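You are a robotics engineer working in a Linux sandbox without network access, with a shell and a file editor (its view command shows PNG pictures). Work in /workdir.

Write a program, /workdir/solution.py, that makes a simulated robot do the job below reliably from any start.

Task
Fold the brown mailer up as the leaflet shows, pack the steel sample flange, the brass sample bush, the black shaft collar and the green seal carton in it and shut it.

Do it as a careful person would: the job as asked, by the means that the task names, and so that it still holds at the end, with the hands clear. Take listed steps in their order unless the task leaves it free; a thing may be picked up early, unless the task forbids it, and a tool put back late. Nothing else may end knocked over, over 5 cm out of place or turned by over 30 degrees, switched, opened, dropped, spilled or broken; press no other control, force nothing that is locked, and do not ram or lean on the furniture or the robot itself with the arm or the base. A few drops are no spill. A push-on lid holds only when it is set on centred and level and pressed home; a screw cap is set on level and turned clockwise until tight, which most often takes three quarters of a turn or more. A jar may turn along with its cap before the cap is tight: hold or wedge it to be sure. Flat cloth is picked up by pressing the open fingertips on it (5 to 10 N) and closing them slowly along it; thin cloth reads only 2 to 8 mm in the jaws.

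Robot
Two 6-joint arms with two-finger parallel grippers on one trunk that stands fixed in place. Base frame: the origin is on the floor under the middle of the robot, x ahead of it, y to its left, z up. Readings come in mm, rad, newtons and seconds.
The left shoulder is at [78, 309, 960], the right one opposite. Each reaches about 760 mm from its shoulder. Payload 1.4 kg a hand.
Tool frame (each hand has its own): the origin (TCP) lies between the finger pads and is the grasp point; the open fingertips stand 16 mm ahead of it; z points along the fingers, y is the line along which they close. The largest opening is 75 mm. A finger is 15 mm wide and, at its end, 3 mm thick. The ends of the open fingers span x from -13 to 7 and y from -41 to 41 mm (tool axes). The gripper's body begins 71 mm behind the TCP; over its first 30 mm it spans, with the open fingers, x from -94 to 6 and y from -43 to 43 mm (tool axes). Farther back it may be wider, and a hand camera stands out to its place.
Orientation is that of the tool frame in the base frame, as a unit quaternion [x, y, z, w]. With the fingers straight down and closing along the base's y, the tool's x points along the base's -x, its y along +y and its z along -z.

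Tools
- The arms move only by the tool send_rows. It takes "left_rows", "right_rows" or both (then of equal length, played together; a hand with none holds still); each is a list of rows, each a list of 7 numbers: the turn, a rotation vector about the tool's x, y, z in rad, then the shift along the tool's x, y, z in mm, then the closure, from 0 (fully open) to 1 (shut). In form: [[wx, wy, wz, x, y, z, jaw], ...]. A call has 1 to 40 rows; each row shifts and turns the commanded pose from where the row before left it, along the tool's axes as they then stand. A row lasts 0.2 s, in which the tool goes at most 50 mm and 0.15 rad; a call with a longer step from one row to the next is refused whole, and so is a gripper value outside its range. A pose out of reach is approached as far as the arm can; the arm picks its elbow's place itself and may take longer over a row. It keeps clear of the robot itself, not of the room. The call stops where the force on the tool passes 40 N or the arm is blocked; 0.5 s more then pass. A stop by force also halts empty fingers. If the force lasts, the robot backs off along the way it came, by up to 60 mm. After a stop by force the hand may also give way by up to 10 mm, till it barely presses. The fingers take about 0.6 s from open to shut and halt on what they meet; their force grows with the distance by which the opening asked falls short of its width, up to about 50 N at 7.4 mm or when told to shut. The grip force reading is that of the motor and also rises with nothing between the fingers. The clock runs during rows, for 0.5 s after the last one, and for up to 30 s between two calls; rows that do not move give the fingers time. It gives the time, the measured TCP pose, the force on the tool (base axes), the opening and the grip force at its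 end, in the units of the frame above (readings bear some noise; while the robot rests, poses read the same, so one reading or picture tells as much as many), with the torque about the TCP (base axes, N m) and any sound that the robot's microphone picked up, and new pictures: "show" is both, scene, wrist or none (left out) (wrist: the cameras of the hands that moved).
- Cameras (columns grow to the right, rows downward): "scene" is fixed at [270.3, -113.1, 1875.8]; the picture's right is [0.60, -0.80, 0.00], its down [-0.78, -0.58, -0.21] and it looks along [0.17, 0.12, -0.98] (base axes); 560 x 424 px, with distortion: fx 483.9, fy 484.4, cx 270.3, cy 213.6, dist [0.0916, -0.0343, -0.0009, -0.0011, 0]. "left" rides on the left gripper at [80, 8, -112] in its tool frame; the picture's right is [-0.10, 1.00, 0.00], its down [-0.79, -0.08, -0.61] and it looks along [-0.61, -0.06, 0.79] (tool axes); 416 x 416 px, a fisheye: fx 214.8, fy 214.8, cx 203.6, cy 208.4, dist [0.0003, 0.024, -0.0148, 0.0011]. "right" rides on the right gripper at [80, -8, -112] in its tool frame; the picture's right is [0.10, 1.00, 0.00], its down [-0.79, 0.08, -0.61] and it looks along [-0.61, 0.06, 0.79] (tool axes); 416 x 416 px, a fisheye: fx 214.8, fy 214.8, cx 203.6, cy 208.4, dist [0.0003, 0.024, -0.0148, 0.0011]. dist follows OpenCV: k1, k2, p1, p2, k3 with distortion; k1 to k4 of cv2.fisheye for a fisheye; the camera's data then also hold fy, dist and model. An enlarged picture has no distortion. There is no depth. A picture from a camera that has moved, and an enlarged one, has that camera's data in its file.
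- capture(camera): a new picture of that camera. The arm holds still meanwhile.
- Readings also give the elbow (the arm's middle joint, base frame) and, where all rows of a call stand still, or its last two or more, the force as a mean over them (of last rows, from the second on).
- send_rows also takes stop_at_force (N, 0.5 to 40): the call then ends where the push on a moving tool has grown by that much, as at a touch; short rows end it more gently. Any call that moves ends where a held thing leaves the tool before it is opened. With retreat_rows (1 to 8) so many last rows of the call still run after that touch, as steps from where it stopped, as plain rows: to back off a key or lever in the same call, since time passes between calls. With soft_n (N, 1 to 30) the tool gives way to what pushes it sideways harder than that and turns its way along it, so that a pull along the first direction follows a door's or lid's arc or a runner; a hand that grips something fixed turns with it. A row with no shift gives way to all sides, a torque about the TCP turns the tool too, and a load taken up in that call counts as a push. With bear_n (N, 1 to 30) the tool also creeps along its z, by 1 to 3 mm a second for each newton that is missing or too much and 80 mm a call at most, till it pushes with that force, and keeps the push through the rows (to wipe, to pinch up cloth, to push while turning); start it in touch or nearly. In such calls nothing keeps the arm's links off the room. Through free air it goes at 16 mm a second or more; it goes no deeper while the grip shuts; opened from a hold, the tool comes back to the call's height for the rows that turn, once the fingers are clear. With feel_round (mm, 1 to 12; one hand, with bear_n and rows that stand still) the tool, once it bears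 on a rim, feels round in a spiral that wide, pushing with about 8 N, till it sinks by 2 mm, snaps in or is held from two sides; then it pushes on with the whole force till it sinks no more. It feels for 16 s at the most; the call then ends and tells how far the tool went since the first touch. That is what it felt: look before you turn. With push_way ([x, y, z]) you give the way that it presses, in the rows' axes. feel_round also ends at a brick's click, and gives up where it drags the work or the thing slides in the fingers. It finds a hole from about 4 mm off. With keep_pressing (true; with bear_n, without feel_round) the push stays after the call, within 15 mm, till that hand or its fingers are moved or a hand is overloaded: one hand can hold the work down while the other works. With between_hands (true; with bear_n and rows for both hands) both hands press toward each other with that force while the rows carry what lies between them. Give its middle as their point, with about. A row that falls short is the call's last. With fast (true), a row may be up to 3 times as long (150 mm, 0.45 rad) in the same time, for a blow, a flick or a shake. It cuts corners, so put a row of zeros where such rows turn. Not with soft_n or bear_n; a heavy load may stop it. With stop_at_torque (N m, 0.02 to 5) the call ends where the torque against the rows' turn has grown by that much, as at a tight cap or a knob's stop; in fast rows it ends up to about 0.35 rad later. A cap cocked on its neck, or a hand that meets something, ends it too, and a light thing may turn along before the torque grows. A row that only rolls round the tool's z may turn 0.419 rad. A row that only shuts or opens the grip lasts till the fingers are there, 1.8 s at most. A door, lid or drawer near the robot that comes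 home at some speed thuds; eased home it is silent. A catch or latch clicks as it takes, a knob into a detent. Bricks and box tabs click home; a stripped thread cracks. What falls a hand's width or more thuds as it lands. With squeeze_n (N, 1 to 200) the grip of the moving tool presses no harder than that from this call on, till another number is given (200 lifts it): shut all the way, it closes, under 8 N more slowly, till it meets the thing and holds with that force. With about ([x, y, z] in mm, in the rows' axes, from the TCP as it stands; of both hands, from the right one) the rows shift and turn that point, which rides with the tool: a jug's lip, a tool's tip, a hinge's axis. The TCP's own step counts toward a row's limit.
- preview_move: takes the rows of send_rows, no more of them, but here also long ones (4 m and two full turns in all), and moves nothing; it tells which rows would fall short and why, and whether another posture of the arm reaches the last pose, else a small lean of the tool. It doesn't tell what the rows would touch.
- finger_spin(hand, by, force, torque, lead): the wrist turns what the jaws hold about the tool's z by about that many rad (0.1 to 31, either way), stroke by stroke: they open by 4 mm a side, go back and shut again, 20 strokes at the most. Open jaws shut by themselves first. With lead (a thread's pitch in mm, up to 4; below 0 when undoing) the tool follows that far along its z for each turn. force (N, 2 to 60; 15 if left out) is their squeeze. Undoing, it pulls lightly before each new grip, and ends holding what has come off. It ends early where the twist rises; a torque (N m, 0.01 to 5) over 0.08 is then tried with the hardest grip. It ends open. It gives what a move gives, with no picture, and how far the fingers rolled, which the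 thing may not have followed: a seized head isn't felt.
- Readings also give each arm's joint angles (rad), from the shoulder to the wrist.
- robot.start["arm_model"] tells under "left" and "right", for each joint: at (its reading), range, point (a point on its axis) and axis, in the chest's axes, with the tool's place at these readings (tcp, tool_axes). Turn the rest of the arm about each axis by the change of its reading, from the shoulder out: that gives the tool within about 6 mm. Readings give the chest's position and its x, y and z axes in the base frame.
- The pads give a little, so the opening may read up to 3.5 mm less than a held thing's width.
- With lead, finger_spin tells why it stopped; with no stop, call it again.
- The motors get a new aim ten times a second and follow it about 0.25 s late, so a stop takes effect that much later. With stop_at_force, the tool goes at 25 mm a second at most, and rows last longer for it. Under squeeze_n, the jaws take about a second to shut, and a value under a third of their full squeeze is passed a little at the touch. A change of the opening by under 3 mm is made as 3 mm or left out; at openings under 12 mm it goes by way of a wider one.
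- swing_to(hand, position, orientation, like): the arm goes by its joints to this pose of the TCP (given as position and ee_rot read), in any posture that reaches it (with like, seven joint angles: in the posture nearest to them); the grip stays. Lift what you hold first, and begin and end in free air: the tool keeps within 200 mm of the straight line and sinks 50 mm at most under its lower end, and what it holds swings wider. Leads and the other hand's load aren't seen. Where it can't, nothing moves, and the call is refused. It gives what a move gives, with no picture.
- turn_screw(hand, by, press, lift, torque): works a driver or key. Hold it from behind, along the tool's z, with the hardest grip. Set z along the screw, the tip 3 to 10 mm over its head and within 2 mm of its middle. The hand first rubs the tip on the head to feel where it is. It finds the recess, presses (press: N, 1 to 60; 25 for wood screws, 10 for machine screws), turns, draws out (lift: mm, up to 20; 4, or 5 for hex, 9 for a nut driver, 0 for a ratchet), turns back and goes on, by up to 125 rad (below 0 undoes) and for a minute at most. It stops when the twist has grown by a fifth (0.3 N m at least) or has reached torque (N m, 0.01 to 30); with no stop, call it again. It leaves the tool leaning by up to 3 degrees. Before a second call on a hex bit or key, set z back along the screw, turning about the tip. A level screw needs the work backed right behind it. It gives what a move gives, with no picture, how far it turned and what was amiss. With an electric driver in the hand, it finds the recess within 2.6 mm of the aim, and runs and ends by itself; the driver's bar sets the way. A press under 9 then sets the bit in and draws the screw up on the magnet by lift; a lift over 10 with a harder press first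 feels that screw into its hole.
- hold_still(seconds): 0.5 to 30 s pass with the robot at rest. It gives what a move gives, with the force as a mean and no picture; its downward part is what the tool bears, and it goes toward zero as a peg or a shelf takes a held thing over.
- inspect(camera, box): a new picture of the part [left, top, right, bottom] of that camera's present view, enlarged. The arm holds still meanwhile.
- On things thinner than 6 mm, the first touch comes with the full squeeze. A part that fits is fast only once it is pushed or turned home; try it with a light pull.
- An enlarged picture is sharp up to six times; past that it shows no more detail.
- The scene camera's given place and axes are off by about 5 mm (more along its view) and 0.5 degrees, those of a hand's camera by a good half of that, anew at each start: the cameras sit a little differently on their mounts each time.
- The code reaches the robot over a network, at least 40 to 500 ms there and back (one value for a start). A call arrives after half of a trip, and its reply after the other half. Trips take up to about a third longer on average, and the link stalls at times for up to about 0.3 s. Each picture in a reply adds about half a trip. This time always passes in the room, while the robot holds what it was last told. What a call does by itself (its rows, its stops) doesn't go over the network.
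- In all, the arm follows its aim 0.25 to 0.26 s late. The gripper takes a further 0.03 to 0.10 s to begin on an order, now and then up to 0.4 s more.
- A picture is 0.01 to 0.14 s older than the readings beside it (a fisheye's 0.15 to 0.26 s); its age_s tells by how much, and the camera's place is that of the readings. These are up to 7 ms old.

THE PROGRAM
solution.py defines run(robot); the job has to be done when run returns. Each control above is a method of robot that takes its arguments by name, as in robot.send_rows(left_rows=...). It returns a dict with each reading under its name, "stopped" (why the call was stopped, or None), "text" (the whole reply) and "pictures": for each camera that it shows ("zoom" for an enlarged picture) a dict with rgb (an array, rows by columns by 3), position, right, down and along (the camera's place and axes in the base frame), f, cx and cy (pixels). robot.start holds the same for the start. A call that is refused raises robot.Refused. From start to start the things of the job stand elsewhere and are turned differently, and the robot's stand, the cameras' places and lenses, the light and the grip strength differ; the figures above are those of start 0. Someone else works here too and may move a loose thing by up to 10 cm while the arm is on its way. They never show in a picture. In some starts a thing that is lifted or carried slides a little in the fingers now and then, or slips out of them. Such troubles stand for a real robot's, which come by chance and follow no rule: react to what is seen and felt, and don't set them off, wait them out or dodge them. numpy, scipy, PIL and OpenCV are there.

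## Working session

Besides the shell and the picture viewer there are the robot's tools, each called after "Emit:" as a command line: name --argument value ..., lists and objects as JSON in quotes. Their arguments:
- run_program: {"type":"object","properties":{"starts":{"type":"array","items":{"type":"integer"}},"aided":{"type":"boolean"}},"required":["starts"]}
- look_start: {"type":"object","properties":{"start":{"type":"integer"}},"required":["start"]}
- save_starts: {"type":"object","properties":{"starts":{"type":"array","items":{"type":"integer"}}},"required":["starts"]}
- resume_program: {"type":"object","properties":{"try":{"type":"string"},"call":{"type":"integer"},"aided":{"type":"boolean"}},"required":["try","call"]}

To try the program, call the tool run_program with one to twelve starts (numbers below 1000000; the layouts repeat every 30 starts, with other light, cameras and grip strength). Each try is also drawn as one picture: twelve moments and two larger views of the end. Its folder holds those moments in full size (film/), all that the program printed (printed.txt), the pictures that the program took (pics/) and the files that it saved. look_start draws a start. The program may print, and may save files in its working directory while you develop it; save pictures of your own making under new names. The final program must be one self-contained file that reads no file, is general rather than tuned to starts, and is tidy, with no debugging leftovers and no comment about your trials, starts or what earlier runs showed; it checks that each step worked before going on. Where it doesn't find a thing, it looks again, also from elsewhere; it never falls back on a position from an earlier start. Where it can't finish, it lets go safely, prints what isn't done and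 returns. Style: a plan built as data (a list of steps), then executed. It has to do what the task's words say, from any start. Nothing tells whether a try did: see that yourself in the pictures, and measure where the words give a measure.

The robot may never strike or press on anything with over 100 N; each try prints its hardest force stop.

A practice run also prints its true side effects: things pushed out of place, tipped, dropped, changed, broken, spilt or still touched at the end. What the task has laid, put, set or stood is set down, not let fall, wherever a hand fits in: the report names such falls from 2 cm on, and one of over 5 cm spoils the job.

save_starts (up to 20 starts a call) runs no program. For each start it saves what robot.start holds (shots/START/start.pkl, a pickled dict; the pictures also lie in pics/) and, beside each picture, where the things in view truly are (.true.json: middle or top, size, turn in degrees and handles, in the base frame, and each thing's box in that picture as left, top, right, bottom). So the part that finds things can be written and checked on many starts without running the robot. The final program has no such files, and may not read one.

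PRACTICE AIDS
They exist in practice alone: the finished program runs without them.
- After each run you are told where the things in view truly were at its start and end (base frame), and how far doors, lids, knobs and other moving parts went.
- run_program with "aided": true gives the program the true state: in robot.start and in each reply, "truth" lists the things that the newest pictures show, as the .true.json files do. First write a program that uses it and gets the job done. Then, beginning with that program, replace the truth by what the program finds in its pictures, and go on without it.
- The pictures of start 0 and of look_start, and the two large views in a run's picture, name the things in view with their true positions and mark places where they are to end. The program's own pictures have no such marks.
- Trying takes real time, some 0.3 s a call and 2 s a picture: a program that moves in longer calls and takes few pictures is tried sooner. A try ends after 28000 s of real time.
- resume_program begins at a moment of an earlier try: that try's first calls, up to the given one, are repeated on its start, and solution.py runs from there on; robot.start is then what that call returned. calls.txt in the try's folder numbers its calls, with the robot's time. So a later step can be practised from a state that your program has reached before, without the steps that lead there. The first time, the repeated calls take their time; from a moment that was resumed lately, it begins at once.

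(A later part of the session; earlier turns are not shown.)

```bash
cd /workdir && ls && wc -l src/*.py && cat src/c_motion.py
```

```text
__pycache__
bak
dev
pics
runs
shots
solution.py
src
start0
  151 src/a_geometry.py
  303 src/b_vision.py
  257 src/c_motion.py
  202 src/d_job.py
  347 src/e_fold.py
  204 src/f_pack.py
  105 src/g_shut.py
   66 src/h_plan.py
 1635 total

# ---------------------------------------------------------------- the arms

TCP, TIP = vec(0, 0, 0), vec(0, 0, 16)
STIFFNESS = vec(80, 80, 80, 10, 10, 10)                                   # N m / rad
FRICTION = vec((4, 13, 8, 12, 9, 8), (-4, -17, -11, -10, -8, -8)) / 1000  # rad, going up and going down
BACKLASH = np.radians((.15, .07, .05, .07, .06, .06))
# An arm's flaws: joint zeros (degrees), shift of its base, shift and turn of its camera on the mount.
FLAW_SPREAD = vec(1, .8, .8, 5, 2.5, 2.5, 25, 15, 10, 3, 3, 3, .3, .3, .3)


def jaw_for(opening):
    return 1 - opening / 75


def finger(R, toward, opening):
    """The inner corner, in tool axes, of the fingertip that lies toward that side."""
    return vec(0, np.sign(R[:, 1] @ toward) * opening / 2, 16)


class Aim:
    """A waypoint: the tool's point `at` goes to p, turned R, and pushes with `force`. None keeps what was."""

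    def __init__(self, p=None, R=None, opening=None, force=(0, 0, 0), at=TIP):
        self.p, self.R, self.opening, self.force, self.at = p, R, opening, vec(force), at


class Arm:
    """One arm: its kinematics, how it is truly built, and what it was last told."""

    def __init__(self, name, start):
        model, chest = start['arm_model'][name], vec(start['chest position'])
        self.name, self.joints = name, [i for i, axis in enumerate(model['axis']) if norm(axis) > .5]
        self.zero, self.range, self.points = [vec(model[k])[self.joints] for k in ('at', 'range', 'point')]
        self.points = self.points + chest
        self.axes = vec([unit(model['axis'][i]) for i in self.joints])
        self.tool = vec(model['tcp']) + chest, Rotation.from_matrix(vec(model['tool_axes']).T).as_matrix()
        self.flaws, self.way, self.aim, self.steady = np.zeros(15), np.zeros(6), Aim(), np.zeros(3)
        self.read(start)
        self.restart()

    def nominal(self, q):
        """TCP, tool axes, and the joints' points and axes, as the readings have them."""
        R, t, points, turns = np.eye(3), np.zeros(3), [], []
        for axis, point, angle in zip(self.axes, self.points, q - self.zero):
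            points.append(R @ point + t)
            turns.append(R @ axis)
            r = turn_by(axis * angle)
            R, t = R @ r, t + R @ (point - r @ point)
        return R @ self.tool[0] + t, R @ self.tool[1], vec(points), vec(turns)

    def true(self, q, at=TCP, flaws=None):
        """Where that point of the tool truly is, the tool's axes, and the Jacobian of both."""
        flaws = self.flaws if flaws is None else flaws
        p, R, points, turns = self.nominal(q + np.radians(flaws[:6]))
        p = p + R @ at
        return p + flaws[6:9], R, np.vstack([np.cross(turns, p - points).T, turns.T])

    def solve(self, p, R, at=TCP, seed=vec(.4, .6, 1.6, .7, 1.55, 0), flaws=None):
        """Joint angles for a pose, and the miss in mm and degrees. At a joint's limit the turn gives way."""
        q, low, high = seed.copy(), self.range[:, 0] + .05, self.range[:, 1] - .05
        for _ in range(40):
            here, turned, J = self.true(q, at, flaws)
            miss = np.r_[p - here, 40 * turn_of(R @ turned.T)]
            J[3:] *= 40
            d = np.linalg.solve(J.T @ J + 4 * np.eye(6), J.T @ miss)
            J[:, (q <= low) & (d < 0) | (q >= high) & (d > 0)] = 0
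            d = np.linalg.solve(J.T @ J + 4 * np.eye(6), J.T @ miss)
            q = np.clip(q + d * min(1, .3 / (np.abs(d).max() + 1e-9)), low, high)
            if np.abs(d).max() < 2e-5:
                break
        return q, norm(miss[:3]), np.degrees(norm(miss[3:]) / 40)

    def slack(self, q):
        """How far the joints stay from their limits."""
        return np.minimum(q - self.range[:, 0], self.range[:, 1] - q).min()

    def read(self, reply):
        self.reading = vec(reply[self.name + '_position']), Rotation.from_quat(reply[self.name + '_ee_rot']).as_matrix()
        self.q = vec(reply[self.name + '_joint angles'])[self.joints]
        self.force, self.opening = vec(reply[self.name + '_ft_force']), reply[self.name + '_opening']

    def restart(self):
        """Takes up the pose at which the arm stands; what it is told to hold is then known only roughly."""
        self.told, self.goal, self.doubt = self.reading, self.q - BACKLASH * self.way, 1.
        p, R, _ = self.true(self.goal, self.aim.at)
        self.aim = Aim(p, R, self.opening if self.aim.opening is None else self.aim.opening, at=self.aim.at)

    def astray(self):
        """Whether the hand stands farther from its goal than friction explains."""
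        return norm(self.reading[0] - self.nominal(self.goal + BACKLASH * self.way)[0]) > 9

    def settle(self):
        """In free air, what is left of the miss is an error in the pose thought to be commanded."""
        p, R = self.nominal(self.goal + BACKLASH * self.way)[:2]
        self.told = (self.told[0] + self.doubt * (self.reading[0] - p),
                     turn_by(self.doubt * turn_of(self.reading[1] @ R.T)) @ self.told[1])
        self.doubt = max(.2, self.doubt / (1 + self.doubt))

    def place(self, at=None):
        """Where a point of the tool has got to."""
        return self.true(self.q - BACKLASH * self.way, self.aim.at if at is None else at)[0]

    def lag(self):
        return self.aim.p - self.place()

    def give(self, way):
        """mm per newton by which the aimed point yields along that direction."""
        lever = self.true(self.goal, self.aim.at)[2][:3].T @ way
        return (lever * lever / STIFFNESS).sum() / 1000

    def command(self, q, aim):
        """The pose to ask for so that the soft joints get to q, against their friction and the aim's force."""
        self.way, self.goal = np.where(np.abs(q - self.goal) > 3e-4, np.sign(q - self.goal), self.way), q
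        torque = self.true(q, aim.at)[2][:3].T @ aim.force / 1000
        q = q + torque / STIFFNESS + np.abs(self.way) * np.where(self.way > 0, *FRICTION) + BACKLASH * self.way
        return (*self.nominal(np.clip(q, self.range[:, 0] + .02, self.range[:, 1] - .02))[:2], jaw_for(aim.opening))

    def camera_pose(self, q, mount, flaws):
        p, R, _ = self.true(q, mount + flaws[9:12], flaws)
        return p, R @ turn_by(np.radians(flaws[12:]))

    def camera(self, picture):
        """The hand's picture, with the posture, mount and tool axes that it was taken with."""
        cam, (p, R) = with_colours(picture), self.reading
        return self.corrected({**cam, 'q': self.q - BACKLASH * self.way, 'mount': (cam['position'] - p) @ R, 'axes': R,
                               'load': norm(self.aim.force)})

    def corrected(self, cam):
        """The camera where it truly was."""
        place, turned = self.camera_pose(cam['q'], cam['mount'], self.flaws)
        return moved_camera(cam, place - cam['position'], turned @ cam['axes'].T)

    def camera_slope(self, q, mount):
        """How the camera's place and turn change with each flaw."""
        p, R = self.camera_pose(q, mount, self.flaws)
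        poses = [self.camera_pose(q, mount, self.flaws + .05 * e) for e in np.eye(15)]
        return vec([np.r_[a - p, np.degrees(turn_of(b @ R.T))] for a, b in poses]).T / .05

    def learn(self, sights):
        """Fits the flaws to sights (posture, mount, place, axes, covariance). Gives each sight's misfit."""
        for attempt in range(6):
            info, pull, misfits = np.diag(FLAW_SPREAD ** -2), -self.flaws / FLAW_SPREAD ** 2, []
            for q, mount, p, R, cover in sights:
                place, turned = self.camera_pose(q, mount, self.flaws)
                miss, slope = np.r_[p - place, np.degrees(turn_of(R @ turned.T))], self.camera_slope(q, mount)
                weight = np.linalg.inv(cover + np.diag([.5] * 3 + [.03] * 3))
                misfits.append(miss @ weight @ miss / 6)
                weight /= 1 + misfits[-1] / 2 * (attempt > 1)
                info, pull = info + slope.T @ weight @ slope, pull + slope.T @ weight @ miss
            self.flaws = self.flaws + np.linalg.solve(info, pull)
        return vec(misfits)


class Hands:
    """Both arms, moved by waypoints in true coordinates. Side +1 is the right arm, -1 the left."""

    def __init__(self, robot):
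        self.robot, self.heard = robot, ''
        self.arm = {s: Arm(name, robot.start) for s, name in SIDE.items()}

    def go(self, paths, step=30, hold=0, **options):
        """Takes each hand of {side: aims} through its aims along straight lines, both in step."""
        paths = {s: aims if isinstance(aims, list) else [aims] for s, aims in paths.items()}
        poses = {s: [] for s in paths}
        for i in range(max(map(len, paths.values()))):
            legs, count = {}, 1
            for s, aims in paths.items():
                new, old = aims[min(i, len(aims) - 1)], self.arm[s].aim
                begin = old.p + old.R @ (new.at - old.at)
                new = Aim(begin if new.p is None else new.p, old.R if new.R is None else new.R,
                          old.opening if new.opening is None else new.opening, new.force, new.at)
                legs[s] = begin, old, new, turn_of(new.R @ old.R.T)
                count = max(count, norm(new.p - begin) / step, norm(legs[s][3]) / .11, norm(new.force - old.force) / 4)
            count = int(np.ceil(count))
            for s, (begin, old, new, turn) in legs.items():
                arm = self.arm[s]
                for t in np.arange(1, count + 1) / count:
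                    aim = Aim(begin + t * (new.p - begin), turn_by(turn * t) @ old.R,
                              old.opening + t * (new.opening - old.opening), old.force + t * (new.force - old.force), new.at)
                    poses[s].append(arm.command(arm.solve(aim.p, aim.R, aim.at, arm.goal)[0], aim))
                arm.aim = new
        self.send(poses, hold, **options)

    def swing(self, aims, hold=1, **options):
        """Takes each hand of {side: aim} through free air by its joints."""
        ends = {s: self.arm[s].solve(aim.p, aim.R, aim.at)[0] for s, aim in aims.items()}
        count = 1 + int(max(np.abs((q - self.arm[s].goal) * (1.2, 1.2, 1.2, 1, 1, 1)).max() for s, q in ends.items()) / .1)
        poses = {}
        for s, aim in aims.items():
            arm = self.arm[s]
            arm.aim = Aim(aim.p, aim.R, arm.aim.opening if aim.opening is None else aim.opening, at=aim.at)
            poses[s] = [arm.command(q, arm.aim) for q in np.linspace(arm.goal, ends[s], count + 1)[1:]]
        self.send(poses, hold, **options)
        if any(self.arm[s].astray() for s in aims):
            self.wait(.5)
        for s in aims:
            arm = self.arm[s]
            if arm.astray():
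                arm.doubt = 1.
                arm.settle()
                self.send({s: poses[s][-1:]}, 1, **options)
            arm.settle()

    def rows(self, poses):
        """Rows through the poses, and for each row the pose that it heads for."""
        rows, heads, here = {s: [] for s in poses}, [], {s: self.arm[s].told for s in poses}
        for i, goals in enumerate(zip(*poses.values())):
            goals = dict(zip(poses, goals))
            turns = {s: turn_of(here[s][1].T @ goals[s][1]) for s in poses}
            count = 1 + int(max(max(norm(goals[s][0] - here[s][0]) / 49, norm(turns[s]) / .148) for s in poses))
            heads += [i] * count
            for s, (p, R, jaw) in goals.items():
                for k in range(count):
                    shift = (p - here[s][0]) / count @ here[s][1] @ turn_by(turns[s] * k / count)
                    rows[s].append(np.r_[turns[s] / count, shift, np.clip(jaw, 0, 1)].round(6).tolist())
                here[s] = p, R
        return rows, heads

    def send(self, poses, hold, carrying=False, **options):
        """Plays the poses. Card that slides in the fingers stops a call; unless carrying, the move then goes on."""
        poses = {s: path + path[-1:] * hold for s, path in poses.items()}
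        for _ in range(5):
            held = {s: (*arm.told, jaw_for(arm.aim.opening)) for s, arm in self.arm.items()}
            rows, heads = self.rows(poses)
            for first in range(0, len(heads), 40):
                reply = self.robot.send_rows(**{SIDE[s] + '_rows': r[first:first + 40] for s, r in rows.items()}, **options)
                self.take(reply)
                if reply['stopped']:
                    break
            else:
                for s, path in poses.items():
                    self.arm[s].told = path[-1][:2]
                return
            if carrying or 'left the tool' not in reply['stopped']:
                break
            row = re.search(r'row (\d+)', reply['text'])
            done = heads[min(len(heads) - 1, first + int(row.group(1)) - 1)] if row else 0
            left = heads[-1] + 1 - done
            poses = {s: poses[s][done:] if s in poses else [held[s]] * left for s in self.arm}
            for arm in self.arm.values():
                arm.told, arm.doubt = arm.reading, 1.
        for arm in self.arm.values():
            arm.restart()
        raise Trouble('a move was stopped: ' + reply['stopped'])

    def take(self, reply):
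        self.heard += ''.join(re.findall(r'heard:.*', reply['text']))
        for arm in self.arm.values():
            arm.read(reply)

    def wait(self, seconds):
        self.take(self.robot.hold_still(seconds=seconds))

    def picture(self, s):
        return self.arm[s].camera(self.robot.capture(camera=SIDE[s])['pictures'][SIDE[s]])
```

```bash
cd /workdir && cat src/d_job.py src/h_plan.py
```

```text
# ---------------------------------------------------------------- what all steps share

FLAT_PLACE, WORK_PLACE = Frame((405, -45), 0), Frame((395, 0), -90)
# A waypoint of a push on card, and what the other hand does meanwhile.
Push = namedtuple('Push', 'aim way newtons other', defaults=[None])


def view(s, x=WORK_PLACE.o[0] - 20, y=0):
    """The open hand above its own side, its camera looking in at the mailer."""
    return Aim(vec(x, y - s * 110, TABLE + 180), WORLD.hand(0, s * 25, -s * 90), 75)


def aside(s):
    """The open hand well out of the way, its camera looking over its side of the table."""
    return Aim(vec(400, -s * 380, TABLE + 210), WORLD.hand(25, 0, 180), 75)


class Job:
    """The hands, and what is known of the mailer and the samples."""

    def __init__(self, robot):
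        self.robot, self.hands = robot, Hands(robot)
        self.arm, self.go, self.swing = self.hands.arm, self.hands.go, self.hands.swing
        self.box, self.folds, self.samples, self.packed = None, {}, {}, set()
        self.holds, self.grip, self.locked = {1: None, -1: None}, None, set()

    def look(self, doubtful={}, slip=10):
        """Measures the mailer's place and creases. Doubtful creases are given with the angles they should have."""
        cams, folds = [self.hands.picture(s) for s in SIDE], {**self.folds, **doubtful}
        fit = fit_mailer(cams, self.box, folds, doubtful, slip)
        elsewhere = better_place(cams, fit.box, folds)
        if elsewhere:
            other = fit_mailer(cams, elsewhere, folds, doubtful, 10)
            fit = max(fit, other, key=lambda f: f.edges)
        if fit.edges < 50:
            raise Trouble('the mailer is not seen where it should be')
        self.box, self.folds = fit.box, fit.folds
        return fit.cams

    def need(self, name, least):
        if self.folds.get(name, 0) < least:
            raise Trouble('the %s panel stands at %.0f degrees only' % (name, self.folds.get(name, 0)))

    def brace(self, s, push):
        """The aim with which a holding hand bears a level push on the mailer."""
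        return Aim(force=self.arm[s].steady - push * (1, 1, 0), at=self.arm[s].aim.at)

    def sweep(self, s, path, chunk, step=12, brace=0., settle=1):
        """Pushes card along a path, pushing more or less by the lag that is read after each chunk of it."""
        arm, extra = self.arm[s], 0
        chunks = [path[i:i + chunk] for i in range(0, len(path), chunk)]
        for i, part in enumerate(chunks + [path[-1:]] * settle):
            paths = {s: []}
            for aim, way, newtons, other in (Push(*push) for push in part):
                force = way * max(newtons + extra, 0)
                paths[s].append(Aim(aim.p + .3 * force, aim.R, aim.opening, aim.force + force, aim.at))
                if other or brace:
                    paths.setdefault(-s, []).append(other or self.brace(-s, brace * (aim.force + force)))
            self.go(paths, step)
            if norm(arm.lag()) > 24 or other and norm(self.arm[-s].lag()) > 14:
                raise Trouble('the card does not give way as it should')
            lag = arm.lag() @ way
            extra += np.clip(.7 * lag / arm.give(way), -3, 3)
            if i >= len(chunks) - 1 and lag < 2.5:
                break

    def let_go(self, s):
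        """Eases off, opens a little and draws the hand back along its fingers."""
        arm = self.arm[s]
        at, opening = arm.aim.at, min(75, arm.opening + 22)
        self.go({s: [Aim(arm.place(), at=at), Aim(opening=opening, at=at)]}, hold=2, squeeze_n=200)
        self.go({s: Aim(arm.aim.p - arm.aim.R[:, 2] * 75 + Z * 10, at=at)})
        self.holds[s] = None

    def stand_back(self, *sides):
        """Lifts the hands and takes them to where their cameras see the mailer."""
        self.go({s: Aim(vec(*self.arm[s].aim.p[:2], max(self.arm[s].aim.p[2], TABLE + 130)), at=self.arm[s].aim.at)
                 for s in sides}, 45)
        self.swing({s: view(s) for s in sides})

    def free_hands(self):
        for s in SIDE:
            if self.arm[s].place(TIP)[2] < TABLE + 150:
                self.let_go(s)
        self.stand_back(1, -1)


# ---------------------------------------------------------------- getting ready

def search_blank(job, cams):
    fit = fit_outline(cams, find_blank(cams), {}, (20, 5), {}, (2, .3), (9, 5, 3))
    if fit.edges < 100:
        raise Trouble('the blank is not found')
    job.box = fit.box


def see_blank(job):
    """Finds the blank with the scene camera or, failing that, with the right hand's."""
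    try:
        search_blank(job, [with_colours(job.robot.capture(camera='scene')['pictures']['scene'])])
    except Trouble:
        job.swing({1: view(1)})
        search_blank(job, [job.hands.picture(1)])
        job.swing({1: aside(1)})


def find_mailer(job):
    job.go({s: Aim(arm.aim.p + Z * max(0, TABLE + 200 - arm.aim.p[2])) for s, arm in job.arm.items()})
    job.swing({s: aside(s) for s in SIDE})
    see_blank(job)


def hand_points(arm, q):
    """The outermost points of a hand and its wrist."""
    p, R, joints, _ = arm.nominal(q)
    return np.vstack([p + vec((90, 0, -112), (-94, 0, -60), (0, 45, 16), (0, -45, 16), (-44, 0, -166)) @ R.T, joints[3]])


def in_free_air(arm, postures):
    points = np.vstack([hand_points(arm, q) for q in postures])
    return points[:, 2].min() > TABLE + 65 and 215 < points[:, 0].min() and points[:, 0].max() < 600


def telling_postures(job, s, count):
    """Postures over the work place that see the blank and together tell most about the arm's flaws."""
    arm, rng, mount, options = job.arm[s], np.random.default_rng(count), vec(80, 0, -112), []
    for _ in range(4000):
        R = WORLD.hand(rng.uniform(-35, 50), s * rng.uniform(-30, 50), 180 + s * rng.uniform(-50, 120))
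        p = vec(rng.uniform(320, 500), s * rng.uniform(-220, 40), TABLE + rng.uniform(90, 170))
        sight = job.box.point(0, 45, 0) - p - R @ mount
        if len(options) < 50 and norm(sight) < 380 and unit(sight) @ R @ (-.3, 0, .95) > .93:
            q, miss, lean = arm.solve(p, R)
            if miss + lean < .5 and arm.slack(q) > .15 and in_free_air(arm, [q]):
                options.append((q, arm.camera_slope(q, mount) * vec(1, 1, 1, 4, 4, 4)[:, None]))
    info, chosen = np.diag(FLAW_SPREAD ** -2), []
    while options and len(chosen) < count:
        q, slope = options.pop(int(np.argmax([np.linalg.slogdet(info + j.T @ j)[1] for _, j in options])))
        info = info + slope.T @ slope
        chosen.append(q)
    return sorted(chosen, key=lambda q: abs(q[5] - min(c[5] for c in chosen)))


def sight_of_blank(job, cam, rough):
    fit = fit_outline([aimed_at_blank(cam, job.box) if rough else cam], job.box, {}, (.01, .01), {}, (10, 3),
                      (20, 14, 9, 5, 3, 3) if rough else (9, 5, 3, 3))
    return cam['q'], cam['mount'], fit.cams[0]['position'], fit.cams[0]['axes'], fit.cover[-6:, -6:]


def calibrate(job, s):
    """Learns how far the hand and its camera truly lie from the readings, by looking at the blank from all round."""
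    arm, taken, sights = job.arm[s], [], []
    for q in telling_postures(job, s, 8):
        if not in_free_air(arm, np.linspace(arm.goal, q, 8)):
            job.swing({s: view(s)}, hold=0)
        job.swing({s: Aim(*arm.true(q, TIP)[:2], 75)}, hold=2)
        taken.append(job.hands.picture(s))
    job.swing({s: aside(s)})
    before = job.box
    see_blank(job)
    if norm(job.box.o - before.o) > 6 or abs(wrap(job.box.yaw - before.yaw)) > 2:
        raise Trouble('the blank has been moved')
    job.box, arm.flaws = before, np.zeros(15)
    for rough in (True, False):
        sights = [sight_of_blank(job, arm.corrected(cam), rough) for cam in taken]
        misfits = arm.learn(sights)
    arm.aim = Aim(*arm.true(arm.goal, TIP)[:2], 75)
    if (misfits < 3).sum() < 6:
        raise Trouble('the pictures of the blank do not agree')


def drag(job, middle, turn):
    """Presses on the blank with both hands, takes its middle to that place and turns it."""
    start, press = job.box.point(0, 45, 3), 10
    near = -X * np.clip(start[0] - 470, 0, 45)
    above, stroke = {}, {}
    for s in SIDE:
        way = [start + (middle - start) * t + rot(Z, turn * (t - .5)) @ (near - Y * s * 95) for t in np.linspace(0, 1, 7)]
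        turns = [WORLD.hand(np.interp(p[0], (360, 420, 500), (6, 12, 25)), s * 20, 180) for p in way]
        above[s] = Aim(way[0] + Z * 70, turns[0], 0)
        stroke[s] = [Aim(way[0] + Z * 8), Aim(way[0]), Aim(force=-Z * press)]
        stroke[s] += [Aim(b, R, force=(b - a) / max(norm(b - a), 3) * press * .65 - Z * press)
                      for a, b, R in zip(way, way[1:], turns[1:])]
        stroke[s].append(Aim(force=-Z * press))
    job.swing(above, hold=0)
    job.go({s: aims[0] for s, aims in stroke.items()})
    job.go({s: aims[1:] for s, aims in stroke.items()}, 10, hold=1)
    job.go({s: [Aim(arm.place(), force=-Z * 2), Aim(arm.place() + Z * 60)] for s, arm in job.arm.items()})


def place_blank(job):
    """Drags the blank in front of the robot, the lid to the left: the long walls are then folded across the robot."""
    goal = FLAT_PLACE.point(0, 45, 3)
    for _ in range(9):
        job.swing({s: view(s) for s in SIDE})
        search_blank(job, [job.hands.picture(s) for s in SIDE])
        off, turn = norm(job.box.point(0, 45, 3) - goal), wrap(FLAT_PLACE.yaw - job.box.yaw)
        if off < 14 and abs(turn) < 5:
            return job.look()
        drag(job, goal, 0 if off > 45 else np.clip(1.15 * turn, -55, 55))
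    raise Trouble('the blank does not follow the hands')



# ---------------------------------------------------------------- the plan

# After a failure the creases named are measured anew, and the plan is taken up so many steps back.
Step = namedtuple('Step', 'what do details creases back', defaults=[(), (), 0])
ATTEMPTS = 4
PLAN = [
    Step('find the mailer', find_mailer),
    Step('calibrate the right hand', calibrate, [1], back=1),
    Step('calibrate the left hand', calibrate, [-1], back=2),
    Step('clear the right of the table', clear_side, [1]),
    Step('clear the left of the table', clear_side, [-1]),
    Step('bring the blank to the work place', place_blank),
    Step('fold the front wall up', fold_front, [], ['front']),
    Step('fold the back wall up', fold_back, [], ['front', 'back', 'lid'], back=1),
    Step('turn the mailer', turn_mailer, [], ['front', 'back']),
    Step('fold the right ears in', fold_ears, [1], ['back']),
    Step('fold the left ears in', fold_ears, [-1], ['back']),
    Step('raise the left side', raise_side, [-1], ['back', 'left outer']),
    Step('raise the right side', raise_side, [1], ['back', 'right outer']),
    Step('roll and lock the right side', roll_side, [1], ['back', 'right outer', 'right top', 'right inner'], back=4),
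    Step('roll and lock the left side', roll_side, [-1], ['left outer', 'left top', 'left inner'], back=5),
    *[Step('pack the ' + name, pack, [name]) for name in SAMPLES],
    Step('fold the left wing in', fold_wing, [-1], ['lid', 'left wing']),
    Step('fold the right wing in', fold_wing, [1], ['lid', 'right wing']),
    Step('fold the flap', fold_flap, [], ['lid', 'flap']),
    Step('shut the lid', shut_lid, [], ['lid', 'flap']),
]


def recover(job, step):
    """Puts down what is carried, lets go of the mailer and sees how it stands."""
    for name in list(job.holds.values()):
        if name in SAMPLES and is_held(job, name):
            put_aside(job, name)
    job.free_hands()
    if step.creases:
        job.look({name: job.folds.get(name, 0) for name in step.creases})


def attempt(job, what, do, *details):
    try:
        do(job, *details)
        return True
    except (Trouble, job.robot.Refused) as trouble:
        print('Could not %s: %s.' % (what, trouble))
        return False


def carry_out(job, i=0):
    failures = [0] * len(PLAN)
    while i < len(PLAN):
        step = PLAN[i]
        if attempt(job, step.what, step.do, *step.details):
            i += 1
            continue
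        failures[i] += 1
        if not any(attempt(job, 'stand clear', recover, step) for _ in range(2)) or failures[i] == ATTEMPTS:
            return print('Not done: %s.' % '; '.join(step.what for step in PLAN[i:]))
        i -= step.back
    print('The mailer is folded, packed and shut.')


def run(robot):
    carry_out(Job(robot))
```

```bash
cd /workdir && cat src/e_fold.py
```

```text
# ---------------------------------------------------------------- front and back wall

def hook_edge(job, s, edge, inward, R, push):
    """Sets a fingertip on the table behind an edge of the blank and leans it on that edge."""
    at, p = finger(R, -inward, 75), edge - inward * 7
    job.swing({s: Aim(p + Z * 70, R, 75, at=at)})
    job.go({s: Aim(p + Z * 14, at=at)})
    job.go({s: [Aim(p, at=at), Aim(force=-Z * 2, at=at)]}, 8)
    p = job.arm[s].place() + inward * 10
    aims = [Aim(p, force=inward * f - Z * (3 - i / 2), at=at) for i, f in enumerate(np.linspace(3, push, 4)[1:])]
    job.go({s: aims, -s: job.brace(-s, inward * push / 2)}, 3, hold=1)
    return at, job.arm[s].place() - edge


def wall_push(job, name, u, height, angle):
    """A point on the outside of the front or back wall at that angle, and the way to push there."""
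    side = 1 if name == 'back' else -1
    p, R = on_panel(name, (u, side * (51.5 + height), -2.5), {name: angle})
    return job.box.point(p), job.box.way(R[:, 2])


def bend_wall(job, s, name, u, rest, leans):
    """Pushes a wall from the angle at which it rests far past upright, so that it springs back to upright."""
    path = []
    for a in np.linspace(rest, 142, 12):
        p, way = wall_push(job, name, u, 43, a)
        R = job.box.hand(11, s * np.interp(a, (95, 155), leans), 180)
        path.append((Aim(p, R), way, crease_moment(180, a) / 45 * np.clip((a - rest + 8) / (13 + .7 * rest), 0, 1)))
    job.sweep(s, path, 4, brace=.5)


def ease_wall(job, s, name):
    """Follows a bent wall as it springs back, and leaves it."""
    u, v, z = job.box.local(job.arm[s].place())
    height, aims = np.hypot(-s * v - 51.5, z), []
    for a in (130, 110, 90, 65):
        p, way = wall_push(job, name, u, height, a)
        aims.append(Aim(p, force=way * max(a - 80, 0) / 14))
    job.go({s: aims + [Aim(job.box.point(u, -s * 185, 85))]}, 15)


def lift_front(job, u):
    """Hooks the front wall's edge and lifts it. Tells whether the finger stayed with the wall."""
    box, aims = job.box, []
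    at, off = hook_edge(job, 1, box.point(u, -109, 0), box.way(Y), box.hand(5, 10, 180), 11)
    for a in np.arange(8, 65, 8):
        p, R = on_panel('front', vec(u, -109, 0) + off @ box.R, {'front': a})
        way = box.way(R[:, 2]) * crease_moment(180, a) / 43
        aims.append(Aim(box.point(p) + .3 * way, force=box.way(R[:, 1]) * 11 + way, at=at))
    job.go({1: aims, -1: [job.brace(-1, aim.force / 2) for aim in aims]}, 8)
    p = job.arm[1].place()
    job.go({1: [Aim(p, at=at), Aim(p + box.way(0, -45, 10), at=at)], -1: job.brace(-1, Z)})
    _, v, z = box.local(p)
    reached = np.degrees(np.arctan2(z, -51.5 - v))
    if reached < 108:
        job.folds['front'] = .6 * (reached - 13)
    return reached < 108


def fold_front(job):
    """The left hand holds the blank; the right lifts the front wall, bends it over and stays on it."""
    box, u = job.box, 25
    spot = box.point(u, 32, 3)
    job.swing({-1: Aim(spot + Z * 80, box.hand(10, -38, 180), 0)})
    job.go({-1: Aim(spot + Z * 11)})
    job.arm[-1].steady = -Z * 18
    job.go({-1: [Aim(spot), job.brace(-1, Z)]}, 8)
    if job.folds.get('front', 0) < 15:
        any(lift_front(job, u) for _ in range(3))
    job.swing({1: Aim(box.point(u, -150, 60), box.hand(11, 55, 180), 0)})
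    job.go({1: Aim(box.point(u, -128, 12))})
    job.go({1: [Aim(box.point(u, -118, 4)), Aim(box.point(u, -103, 4))]}, 8)
    bend_wall(job, 1, 'front', u, np.clip(job.folds.get('front', 0) - 6, 18, 45), (55, 45))
    p = job.arm[-1].place()
    job.arm[1].steady = job.box.way(0, 4.5, -15)
    job.go({1: Aim(job.arm[1].place(), force=job.arm[1].steady), -1: [Aim(p), Aim(p + Z * 50)]})
    job.go({-1: Aim(job.box.point(10, 200, 90))})
    job.look({'front': 142, 'right front ear': -15, 'left front ear': -15})
    job.need('front', 125)


def lift_lid(job, u):
    """Hooks the flap's edge and lifts it, which leaves the lid standing a little off the table."""
    box = job.box
    at, off = hook_edge(job, -1, box.point(u, 260.5, 0), -box.way(Y), box.hand(5, -10, 180), 6.5)
    path = []
    for a in np.linspace(0, 26, 9)[1:]:
        k = min(1, a / 15)
        p = on_panel('flap', (u, 260.5, 0), {'back': a, 'lid': 14 * k, 'flap': 6 * k})[0]
        way = unit(vec(u, 51.5, 1.5) - p)
        path.append((Aim(box.point(p) + off, force=box.way(way) * 6.5, at=at), box.way(np.cross(way, X)), 1.2 * k))
    job.sweep(-1, path, 4, brace=.5, settle=0)
    p = job.arm[-1].place()
    job.go({-1: [Aim(p, at=at), Aim(p + box.way(0, 70, 10), at=at)]}, 20)
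    job.go({-1: Aim(box.point(u, 300, 70), box.hand(11, -55, 180), 0)})
    job.look({'back': 3, 'lid': 12, 'flap': 0})


def fold_back(job):
    """The left hand gets under the lid by its flap, raises the back wall with it and bends that over too."""
    u, tries = 10, 0
    while on_panel('flap', (0, 260, 0), job.folds)[0][2] < 18:
        if tries == 3:
            raise Trouble('the lid does not come off the table')
        lift_lid(job, u)
        tries += 1
    box = job.box
    job.go({-1: Aim(box.point(u, 300, 70), box.hand(11, -55, 180), 0)})

    def round_crease(a, radius):
        return box.point(u, 51.5 + radius * cosd(a), 1.5 + radius * sind(a))
    job.go({-1: [Aim(box.point(u, 285, 12)), Aim(round_crease(3, 174))]}, 20)
    job.sweep(-1, [(Aim(round_crease(a, 176)), box.way(0, -sind(a), cosd(a)), crease_moment(180, .72 * a) / 176)
                   for a in np.arange(14, 113, 14)], 4, 25, brace=.5, settle=0)
    job.go({-1: [Aim(round_crease(a, 180)) for a in (95, 75, 55, 35)]
            + [Aim(round_crease(22, 190)), Aim(box.point(u, 130, 26))]}, 25)
    bend_wall(job, -1, 'back', u, 40, (55, 40))
    job.go({-1: Aim(wall_push(job, 'back', u, 43, 149)[0], force=box.way(0, -6, -16))}, hold=2)
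    job.hands.wait(15)
    ease_wall(job, -1, 'back')
    ease_wall(job, 1, 'front')
    job.swing({s: view(s, y=-s * 40) for s in SIDE})
    job.folds.update({name: -8 for name in PANELS if 'ear' in name})
    job.look({'front': 85, 'back': 80, 'lid': 0}, 25)
    job.need('front', 80)
    job.need('back', 65)


# ---------------------------------------------------------------- holding the mailer

def astride(box, name, point, folds, lean, back=0., **aim):
    """A hand with a finger on either face of an upright panel, leaning outward, drawn back by so much."""
    s, up = np.sign(point)
    p, R = on_panel(name, (*point, 1.5), folds)
    R = box.R @ R @ axes((-s * sind(lean), -up * cosd(lean), 0), (s, 0, 0))
    return Aim(box.point(p) - R[:, 2] * back, R, at=TCP, **aim)


def front_grip(box, s, lean, back=0., **aim):
    return astride(box, 'front', (s * 53, -85.5), {'front': 88}, lean, back, **aim)


def pinch(job, s, what, thickness=(.8, 6)):
    job.go({s: Aim(opening=0, at=job.arm[s].aim.at)}, hold=2, squeeze_n=200)
    if not thickness[0] < job.arm[s].opening < thickness[1]:
        raise Trouble('the %s is not in the fingers' % what)
    job.holds[s] = what


def hold_front(job, s, lean=28):
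    """Holds the mailer down by its front wall with this hand."""
    if job.holds[s] != 'front wall' or job.arm[s].opening < .8:
        job.free_hands()
        job.look({'front': job.folds['front']})
        job.swing({s: front_grip(Frame(job.box.o, job.box.yaw, TABLE + 35), s, lean, 50, opening=30)})
        job.go({s: front_grip(job.box, s, lean, 50)})
        job.go({s: front_grip(job.box, s, lean)}, 15)
        pinch(job, s, 'front wall')
    job.go({s: front_grip(job.box, s, lean, force=-Z * 14)})
    job.look({'front': 88})


def turn_mailer(job):
    """Takes the mailer by its front wall and turns that toward the robot."""
    if job.holds[-1] != 'front wall':
        job.swing({1: aside(1)})
        job.go({-1: [Aim(job.box.point(-145, 170, 150), job.box.hand(10, -20, 110), 30), Aim(job.box.point(-145, 0, 150)),
                     Aim(job.box.point(-110, -55, 130), job.box.hand(15, -10, 130))]})
        job.go({-1: [front_grip(Frame(job.box.o, job.box.yaw, TABLE + 30), -1, 28, 50), front_grip(job.box, -1, 28, 50)]})
        job.go({-1: front_grip(job.box, -1, 28)}, 15)
        pinch(job, -1, 'front wall')
    for _ in range(3):
        box = job.box
        shift, turn = WORK_PLACE.o - box.o, wrap(WORK_PLACE.yaw - box.yaw)
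        if norm(shift) < 10 and abs(turn) < 4:
            return
        way = [Frame(box.o + shift * t, box.yaw + turn * t, TABLE + 2 * (t < 1)) for t in np.linspace(0, 1, 10)[1:]]
        job.go({-1: [front_grip(place, -1, 28) for place in way]}, hold=2)
        job.swing({1: view(1)})
        job.box = WORK_PLACE
        job.look(slip=20)
    raise Trouble('the mailer does not follow the hand')


# ---------------------------------------------------------------- ears and side walls

def fold_ear(job, s, wall):
    """Pushes an ear round with the shut fingers, far past square. The back wall sways meanwhile; the hand passes its wing."""
    box, name, side = job.box, '%s %s ear' % (SIDE[s], wall), 1 if wall == 'back' else -1

    def hand(a):
        if wall == 'front':
            return box.hand(-s * 50, 0, 90 - s * 90)
        inward, backward, camera = [np.interp(a, (15, 30, 45, 60, 75, 90, 110, 130, 155), x) for x in (
            (60, 60, 60, 60, 57, 52, 45, 35, 25), (0, 10, 28, 42, 48, 52, 55, 56, 54), (0, 4, 12, 20, 30, 35, 25, 10, 5))]
        return box.hand(-s * inward, backward, 270 - s * camera)

    def spot(a, off=0.):
        out, up = (np.interp(a, (50, 100), (33, 29)), np.interp(a, (60, 100, 150), (17, 20, 16))) if wall == 'back' else (
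            29, np.interp(a, (90, 148), (22, 16)))
        back = np.interp(a, (0, 15, 40, 80, 116, 153), (84, 94, 94, 88, 76, 64))
        p, R = on_panel(name, (s * (90 + out), side * (51.5 + up), -3.5 - off), {'front': 88, 'back': back, name: a})
        return box.point(p), box.way(R[:, 2])
    p = spot(-12, 15)[0]
    job.swing({s: Aim(p + box.way(s * 55, 4 * side, 50), hand(0), 0)})
    job.go({s: [Aim(p + box.way(s * 30, 4 * side, 5)), Aim(p)]}, 20)
    job.sweep(s, [(Aim(spot(a)[0], hand(a)), spot(a)[1], .8 * crease_moment(52, a) / 30) for a in np.linspace(-6, 160, 12)], 3)
    job.hands.wait(4)
    job.go({s: [Aim(spot(a)[0], hand(a + 15), force=spot(a)[1] * (a - 80) / 45) for a in (130, 110)]
            + [Aim(spot(88, 6)[0], hand(100)), Aim(spot(88, 30)[0] + box.way(0, -side * 12, 22))]}, 15)
    job.folds[name] = 82


def is_raised(job, s):
    return job.folds.get(SIDE[s] + ' outer', 0) > 30


def fold_ears(job, s):
    if is_raised(job, s):
        return
    hold_front(job, -s)
    for wall in ('back', 'front'):
        fold_ear(job, s, wall)
    job.stand_back(s)
    job.look({'back': 66})


def roll_point(job, s, outer, top, inner, along, v=0., off=-3.5):
    """A point outside the inner wall with the side folded so; the way to push there, and the way along the wall."""
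    side = SIDE[s]
    folds = {side + ' outer': outer, side + ' top': top, side + ' inner': inner}
    p, R = on_panel(side + ' inner', (s * (158.1 + along), v, off), folds)
    return job.box.point(p), job.box.way(R[:, 2]), job.box.way(s * R[:, 0])


def raise_side(job, s):
    """The holding hand tips the mailer; the other gets under this side and pushes it up."""
    if is_raised(job, s):
        return
    hold_front(job, -s, 14)
    box, side, held, v = job.box, SIDE[s], job.arm[-s].aim, -15
    tip, pivot = box.R @ rot(Y, -s * 9) @ box.R.T, box.point(-s * 93, 0, 0)
    job.swing({s: Aim(box.point(s * 250, v, 60), box.hand(-s * 54, 0, 270), 0)})
    job.go({-s: Aim(pivot + tip @ (held.p - pivot), tip @ held.R, at=TCP), s: Aim(box.point(s * 240, v, 16))})
    job.go({s: [Aim(box.point(s * 225, v, 9)), Aim(box.point(s * 194, v, 9))]}, 15)
    job.go({-s: [Aim(held.p, held.R, at=TCP), held]})
    path = []
    for outer in np.linspace(12, 90, 8):
        p, way, _ = roll_point(job, s, outer, min(outer / 2, 12), 5, 35, v)
        path.append((Aim(p), way, crease_moment(105, outer) / 100))
    job.sweep(s, path, 4, 18)
    job.go({s: [Aim(roll_point(job, s, outer, 8, 2, 35, v)[0]) for outer in (70, 50, 30)]
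            + [Aim(box.point(s * 235, v, 70))]}, 20)
    job.stand_back(s)
    job.folds.update({side + ' top': 4, side + ' inner': 0, side + ' front ear': 84, side + ' back ear': 80})
    job.look({side + ' outer': 45, 'back': job.folds['back']})
    job.need(side + ' outer', 32)


def wing_grip(box, s, back, lid, off=0., **aim):
    R = box.hand(-s * 50, -min(15, 90 - back - lid), 90 - s * 90)
    p, inward = on_panel('lid', (s * 70, 166, 1.5), {'back': back, 'lid': lid})[0], box.way(-s * 42, 0, 0)
    return Aim(box.point(p) - R[:, 2] * off, R, at=inward @ R, **aim)


def hold_wing(job, s):
    """Takes the lid by a wing, and by that holds the back wall upright and the mailer down."""
    if job.holds[s] != 'wing':
        job.free_hands()
        job.look({'back': job.folds['back']})
        box, back, lid = job.box, job.folds['back'], job.folds['lid']
        job.swing({s: wing_grip(box, s, back, lid, 70, opening=50)})
        job.go({s: wing_grip(box, s, back, lid)}, 20)
        pinch(job, s, 'wing')
        job.go({s: [wing_grip(box, s, a, b, force=box.way(0, -f, -n))
                    for a, b, f, n in ((back, lid, 0, 8), ((back + 91) / 2, -3, 1, 10), (91, -7, 2, 13))]}, 10, hold=2)
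    job.look({'back': 89, 'lid': 0})
    job.need('back', 82)


def roll_hand(job, s, lean):
    return job.box.hand(-s * lean, 27, 270)


def lock_tab(job, s, p):
    """Draws the inner wall down, by rocking the fingers and by sliding them ever harder, till its tab clicks home."""
    arm = job.arm[s]
    job.go({s: Aim(arm.place(), opening=0)}, hold=2, squeeze_n=200)
    job.go({s: Aim(arm.aim.p, roll_hand(job, s, -8), force=-Z * 10)}, hold=2)
    for squeeze in (9, 15, 21, 27):
        if 'click' in job.hands.heard:
            break
        if arm.place()[2] < p[2] - 4:
            job.go({s: Aim(arm.place(), opening=14)}, hold=2, squeeze_n=200)
            job.go({s: Aim(vec(*arm.aim.p[:2], p[2] + 3))}, 8)
        job.go({s: Aim(arm.place(), roll_hand(job, s, -2), 0)}, hold=4, squeeze_n=squeeze)
        job.go({s: Aim(arm.aim.p - Z * 9, force=-Z * (squeeze + 3))}, hold=3)
    job.go({s: Aim(arm.place(), roll_hand(job, s, 0), force=-Z * 12)}, hold=2, squeeze_n=200)
    if 'click' not in job.hands.heard:
        raise Trouble('the tab has not clicked')
    job.locked.add(s)


def roll_side(job, s):
    """Rolls the inner wall over the ears with one finger, pinches it to the outer wall and locks it."""
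    side, arm, v = SIDE[s], job.arm[s], -16
    if s in job.locked:
        return
    if job.holds[-s] != 'side wall':
        hold_wing(job, -s)
        job.look({side + ' outer': job.folds[side + ' outer']})
        job.need(side + ' outer', 22)
    box, inward, job.hands.heard = job.box, job.box.way(-s, 0, 0), ''

    def lean_on(which, p, lean, opening, force=(0, 0, 0)):
        R = roll_hand(job, s, lean)
        return Aim(p, R, opening, force, finger(R, which * inward, opening))
    job.swing({s: lean_on(1, box.point(s * 225, v, 125), 40, 75)})
    job.go({s: [lean_on(1, box.point(s * 205, v, 70), 40, 75), lean_on(1, box.point(s * 175, v, 62), 40, 75)]})
    path = []
    for outer, top, inner, opening, lean in ((48, 4, 0, 75, 40), (64, 6, 2, 75, 28), (80, 9, 4, 75, 20), (90, 20, 6, 75, 20),
                                             (90, 35, 9, 75, 24), (90, 48, 12, 75, 28), (90, 60, 24, 75, 32),
                                             (90, 68, 36, 70, 35), (90, 72, 43, 66, 36), (90, 75, 48, 62, 36)):
        p, way, along = roll_point(job, s, outer, top, inner, 32, v, -2)
        push = crease_moment(97, top) / 48
        path.append((lean_on(1, p, lean, opening, along * push * .6 * (inner > 20)), way, push))
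    job.sweep(s, path, 2, settle=0)
    job.go({s: lean_on(1, arm.aim.p, 36, 45, arm.aim.force)})
    p = arm.place(finger(arm.aim.R, -inward, 45))
    job.go({s: [lean_on(-1, p, 29, 38, -Z * 2), lean_on(-1, p, 20, 32, -Z * 2)]})
    p = box.point(s * 89.8, v + 3, 20)
    for _ in range(3):
        job.go({s: Aim(p + inward * 9, roll_hand(job, s, -2), 28)}, 6)
        job.go({s: [Aim(p + inward * 6, roll_hand(job, s, 0), 22), Aim(p + inward * 3, roll_hand(job, s, 5), 16),
                    Aim(p, roll_hand(job, s, 9), 8)]}, 3, hold=2, squeeze_n=200)
        if arm.opening < 12:
            break
    job.go({s: Aim(p, roll_hand(job, s, 2))})
    lock_tab(job, s, p)
    job.holds[s] = 'side wall'
    job.folds.update({side + ' outer': 90, side + ' top': 82, side + ' inner': 98, side + ' front ear': 90,
                      side + ' back ear': 90, 'front': 88, 'back': 89})
    job.let_go(-s)
    job.stand_back(-s)
    job.look()
```

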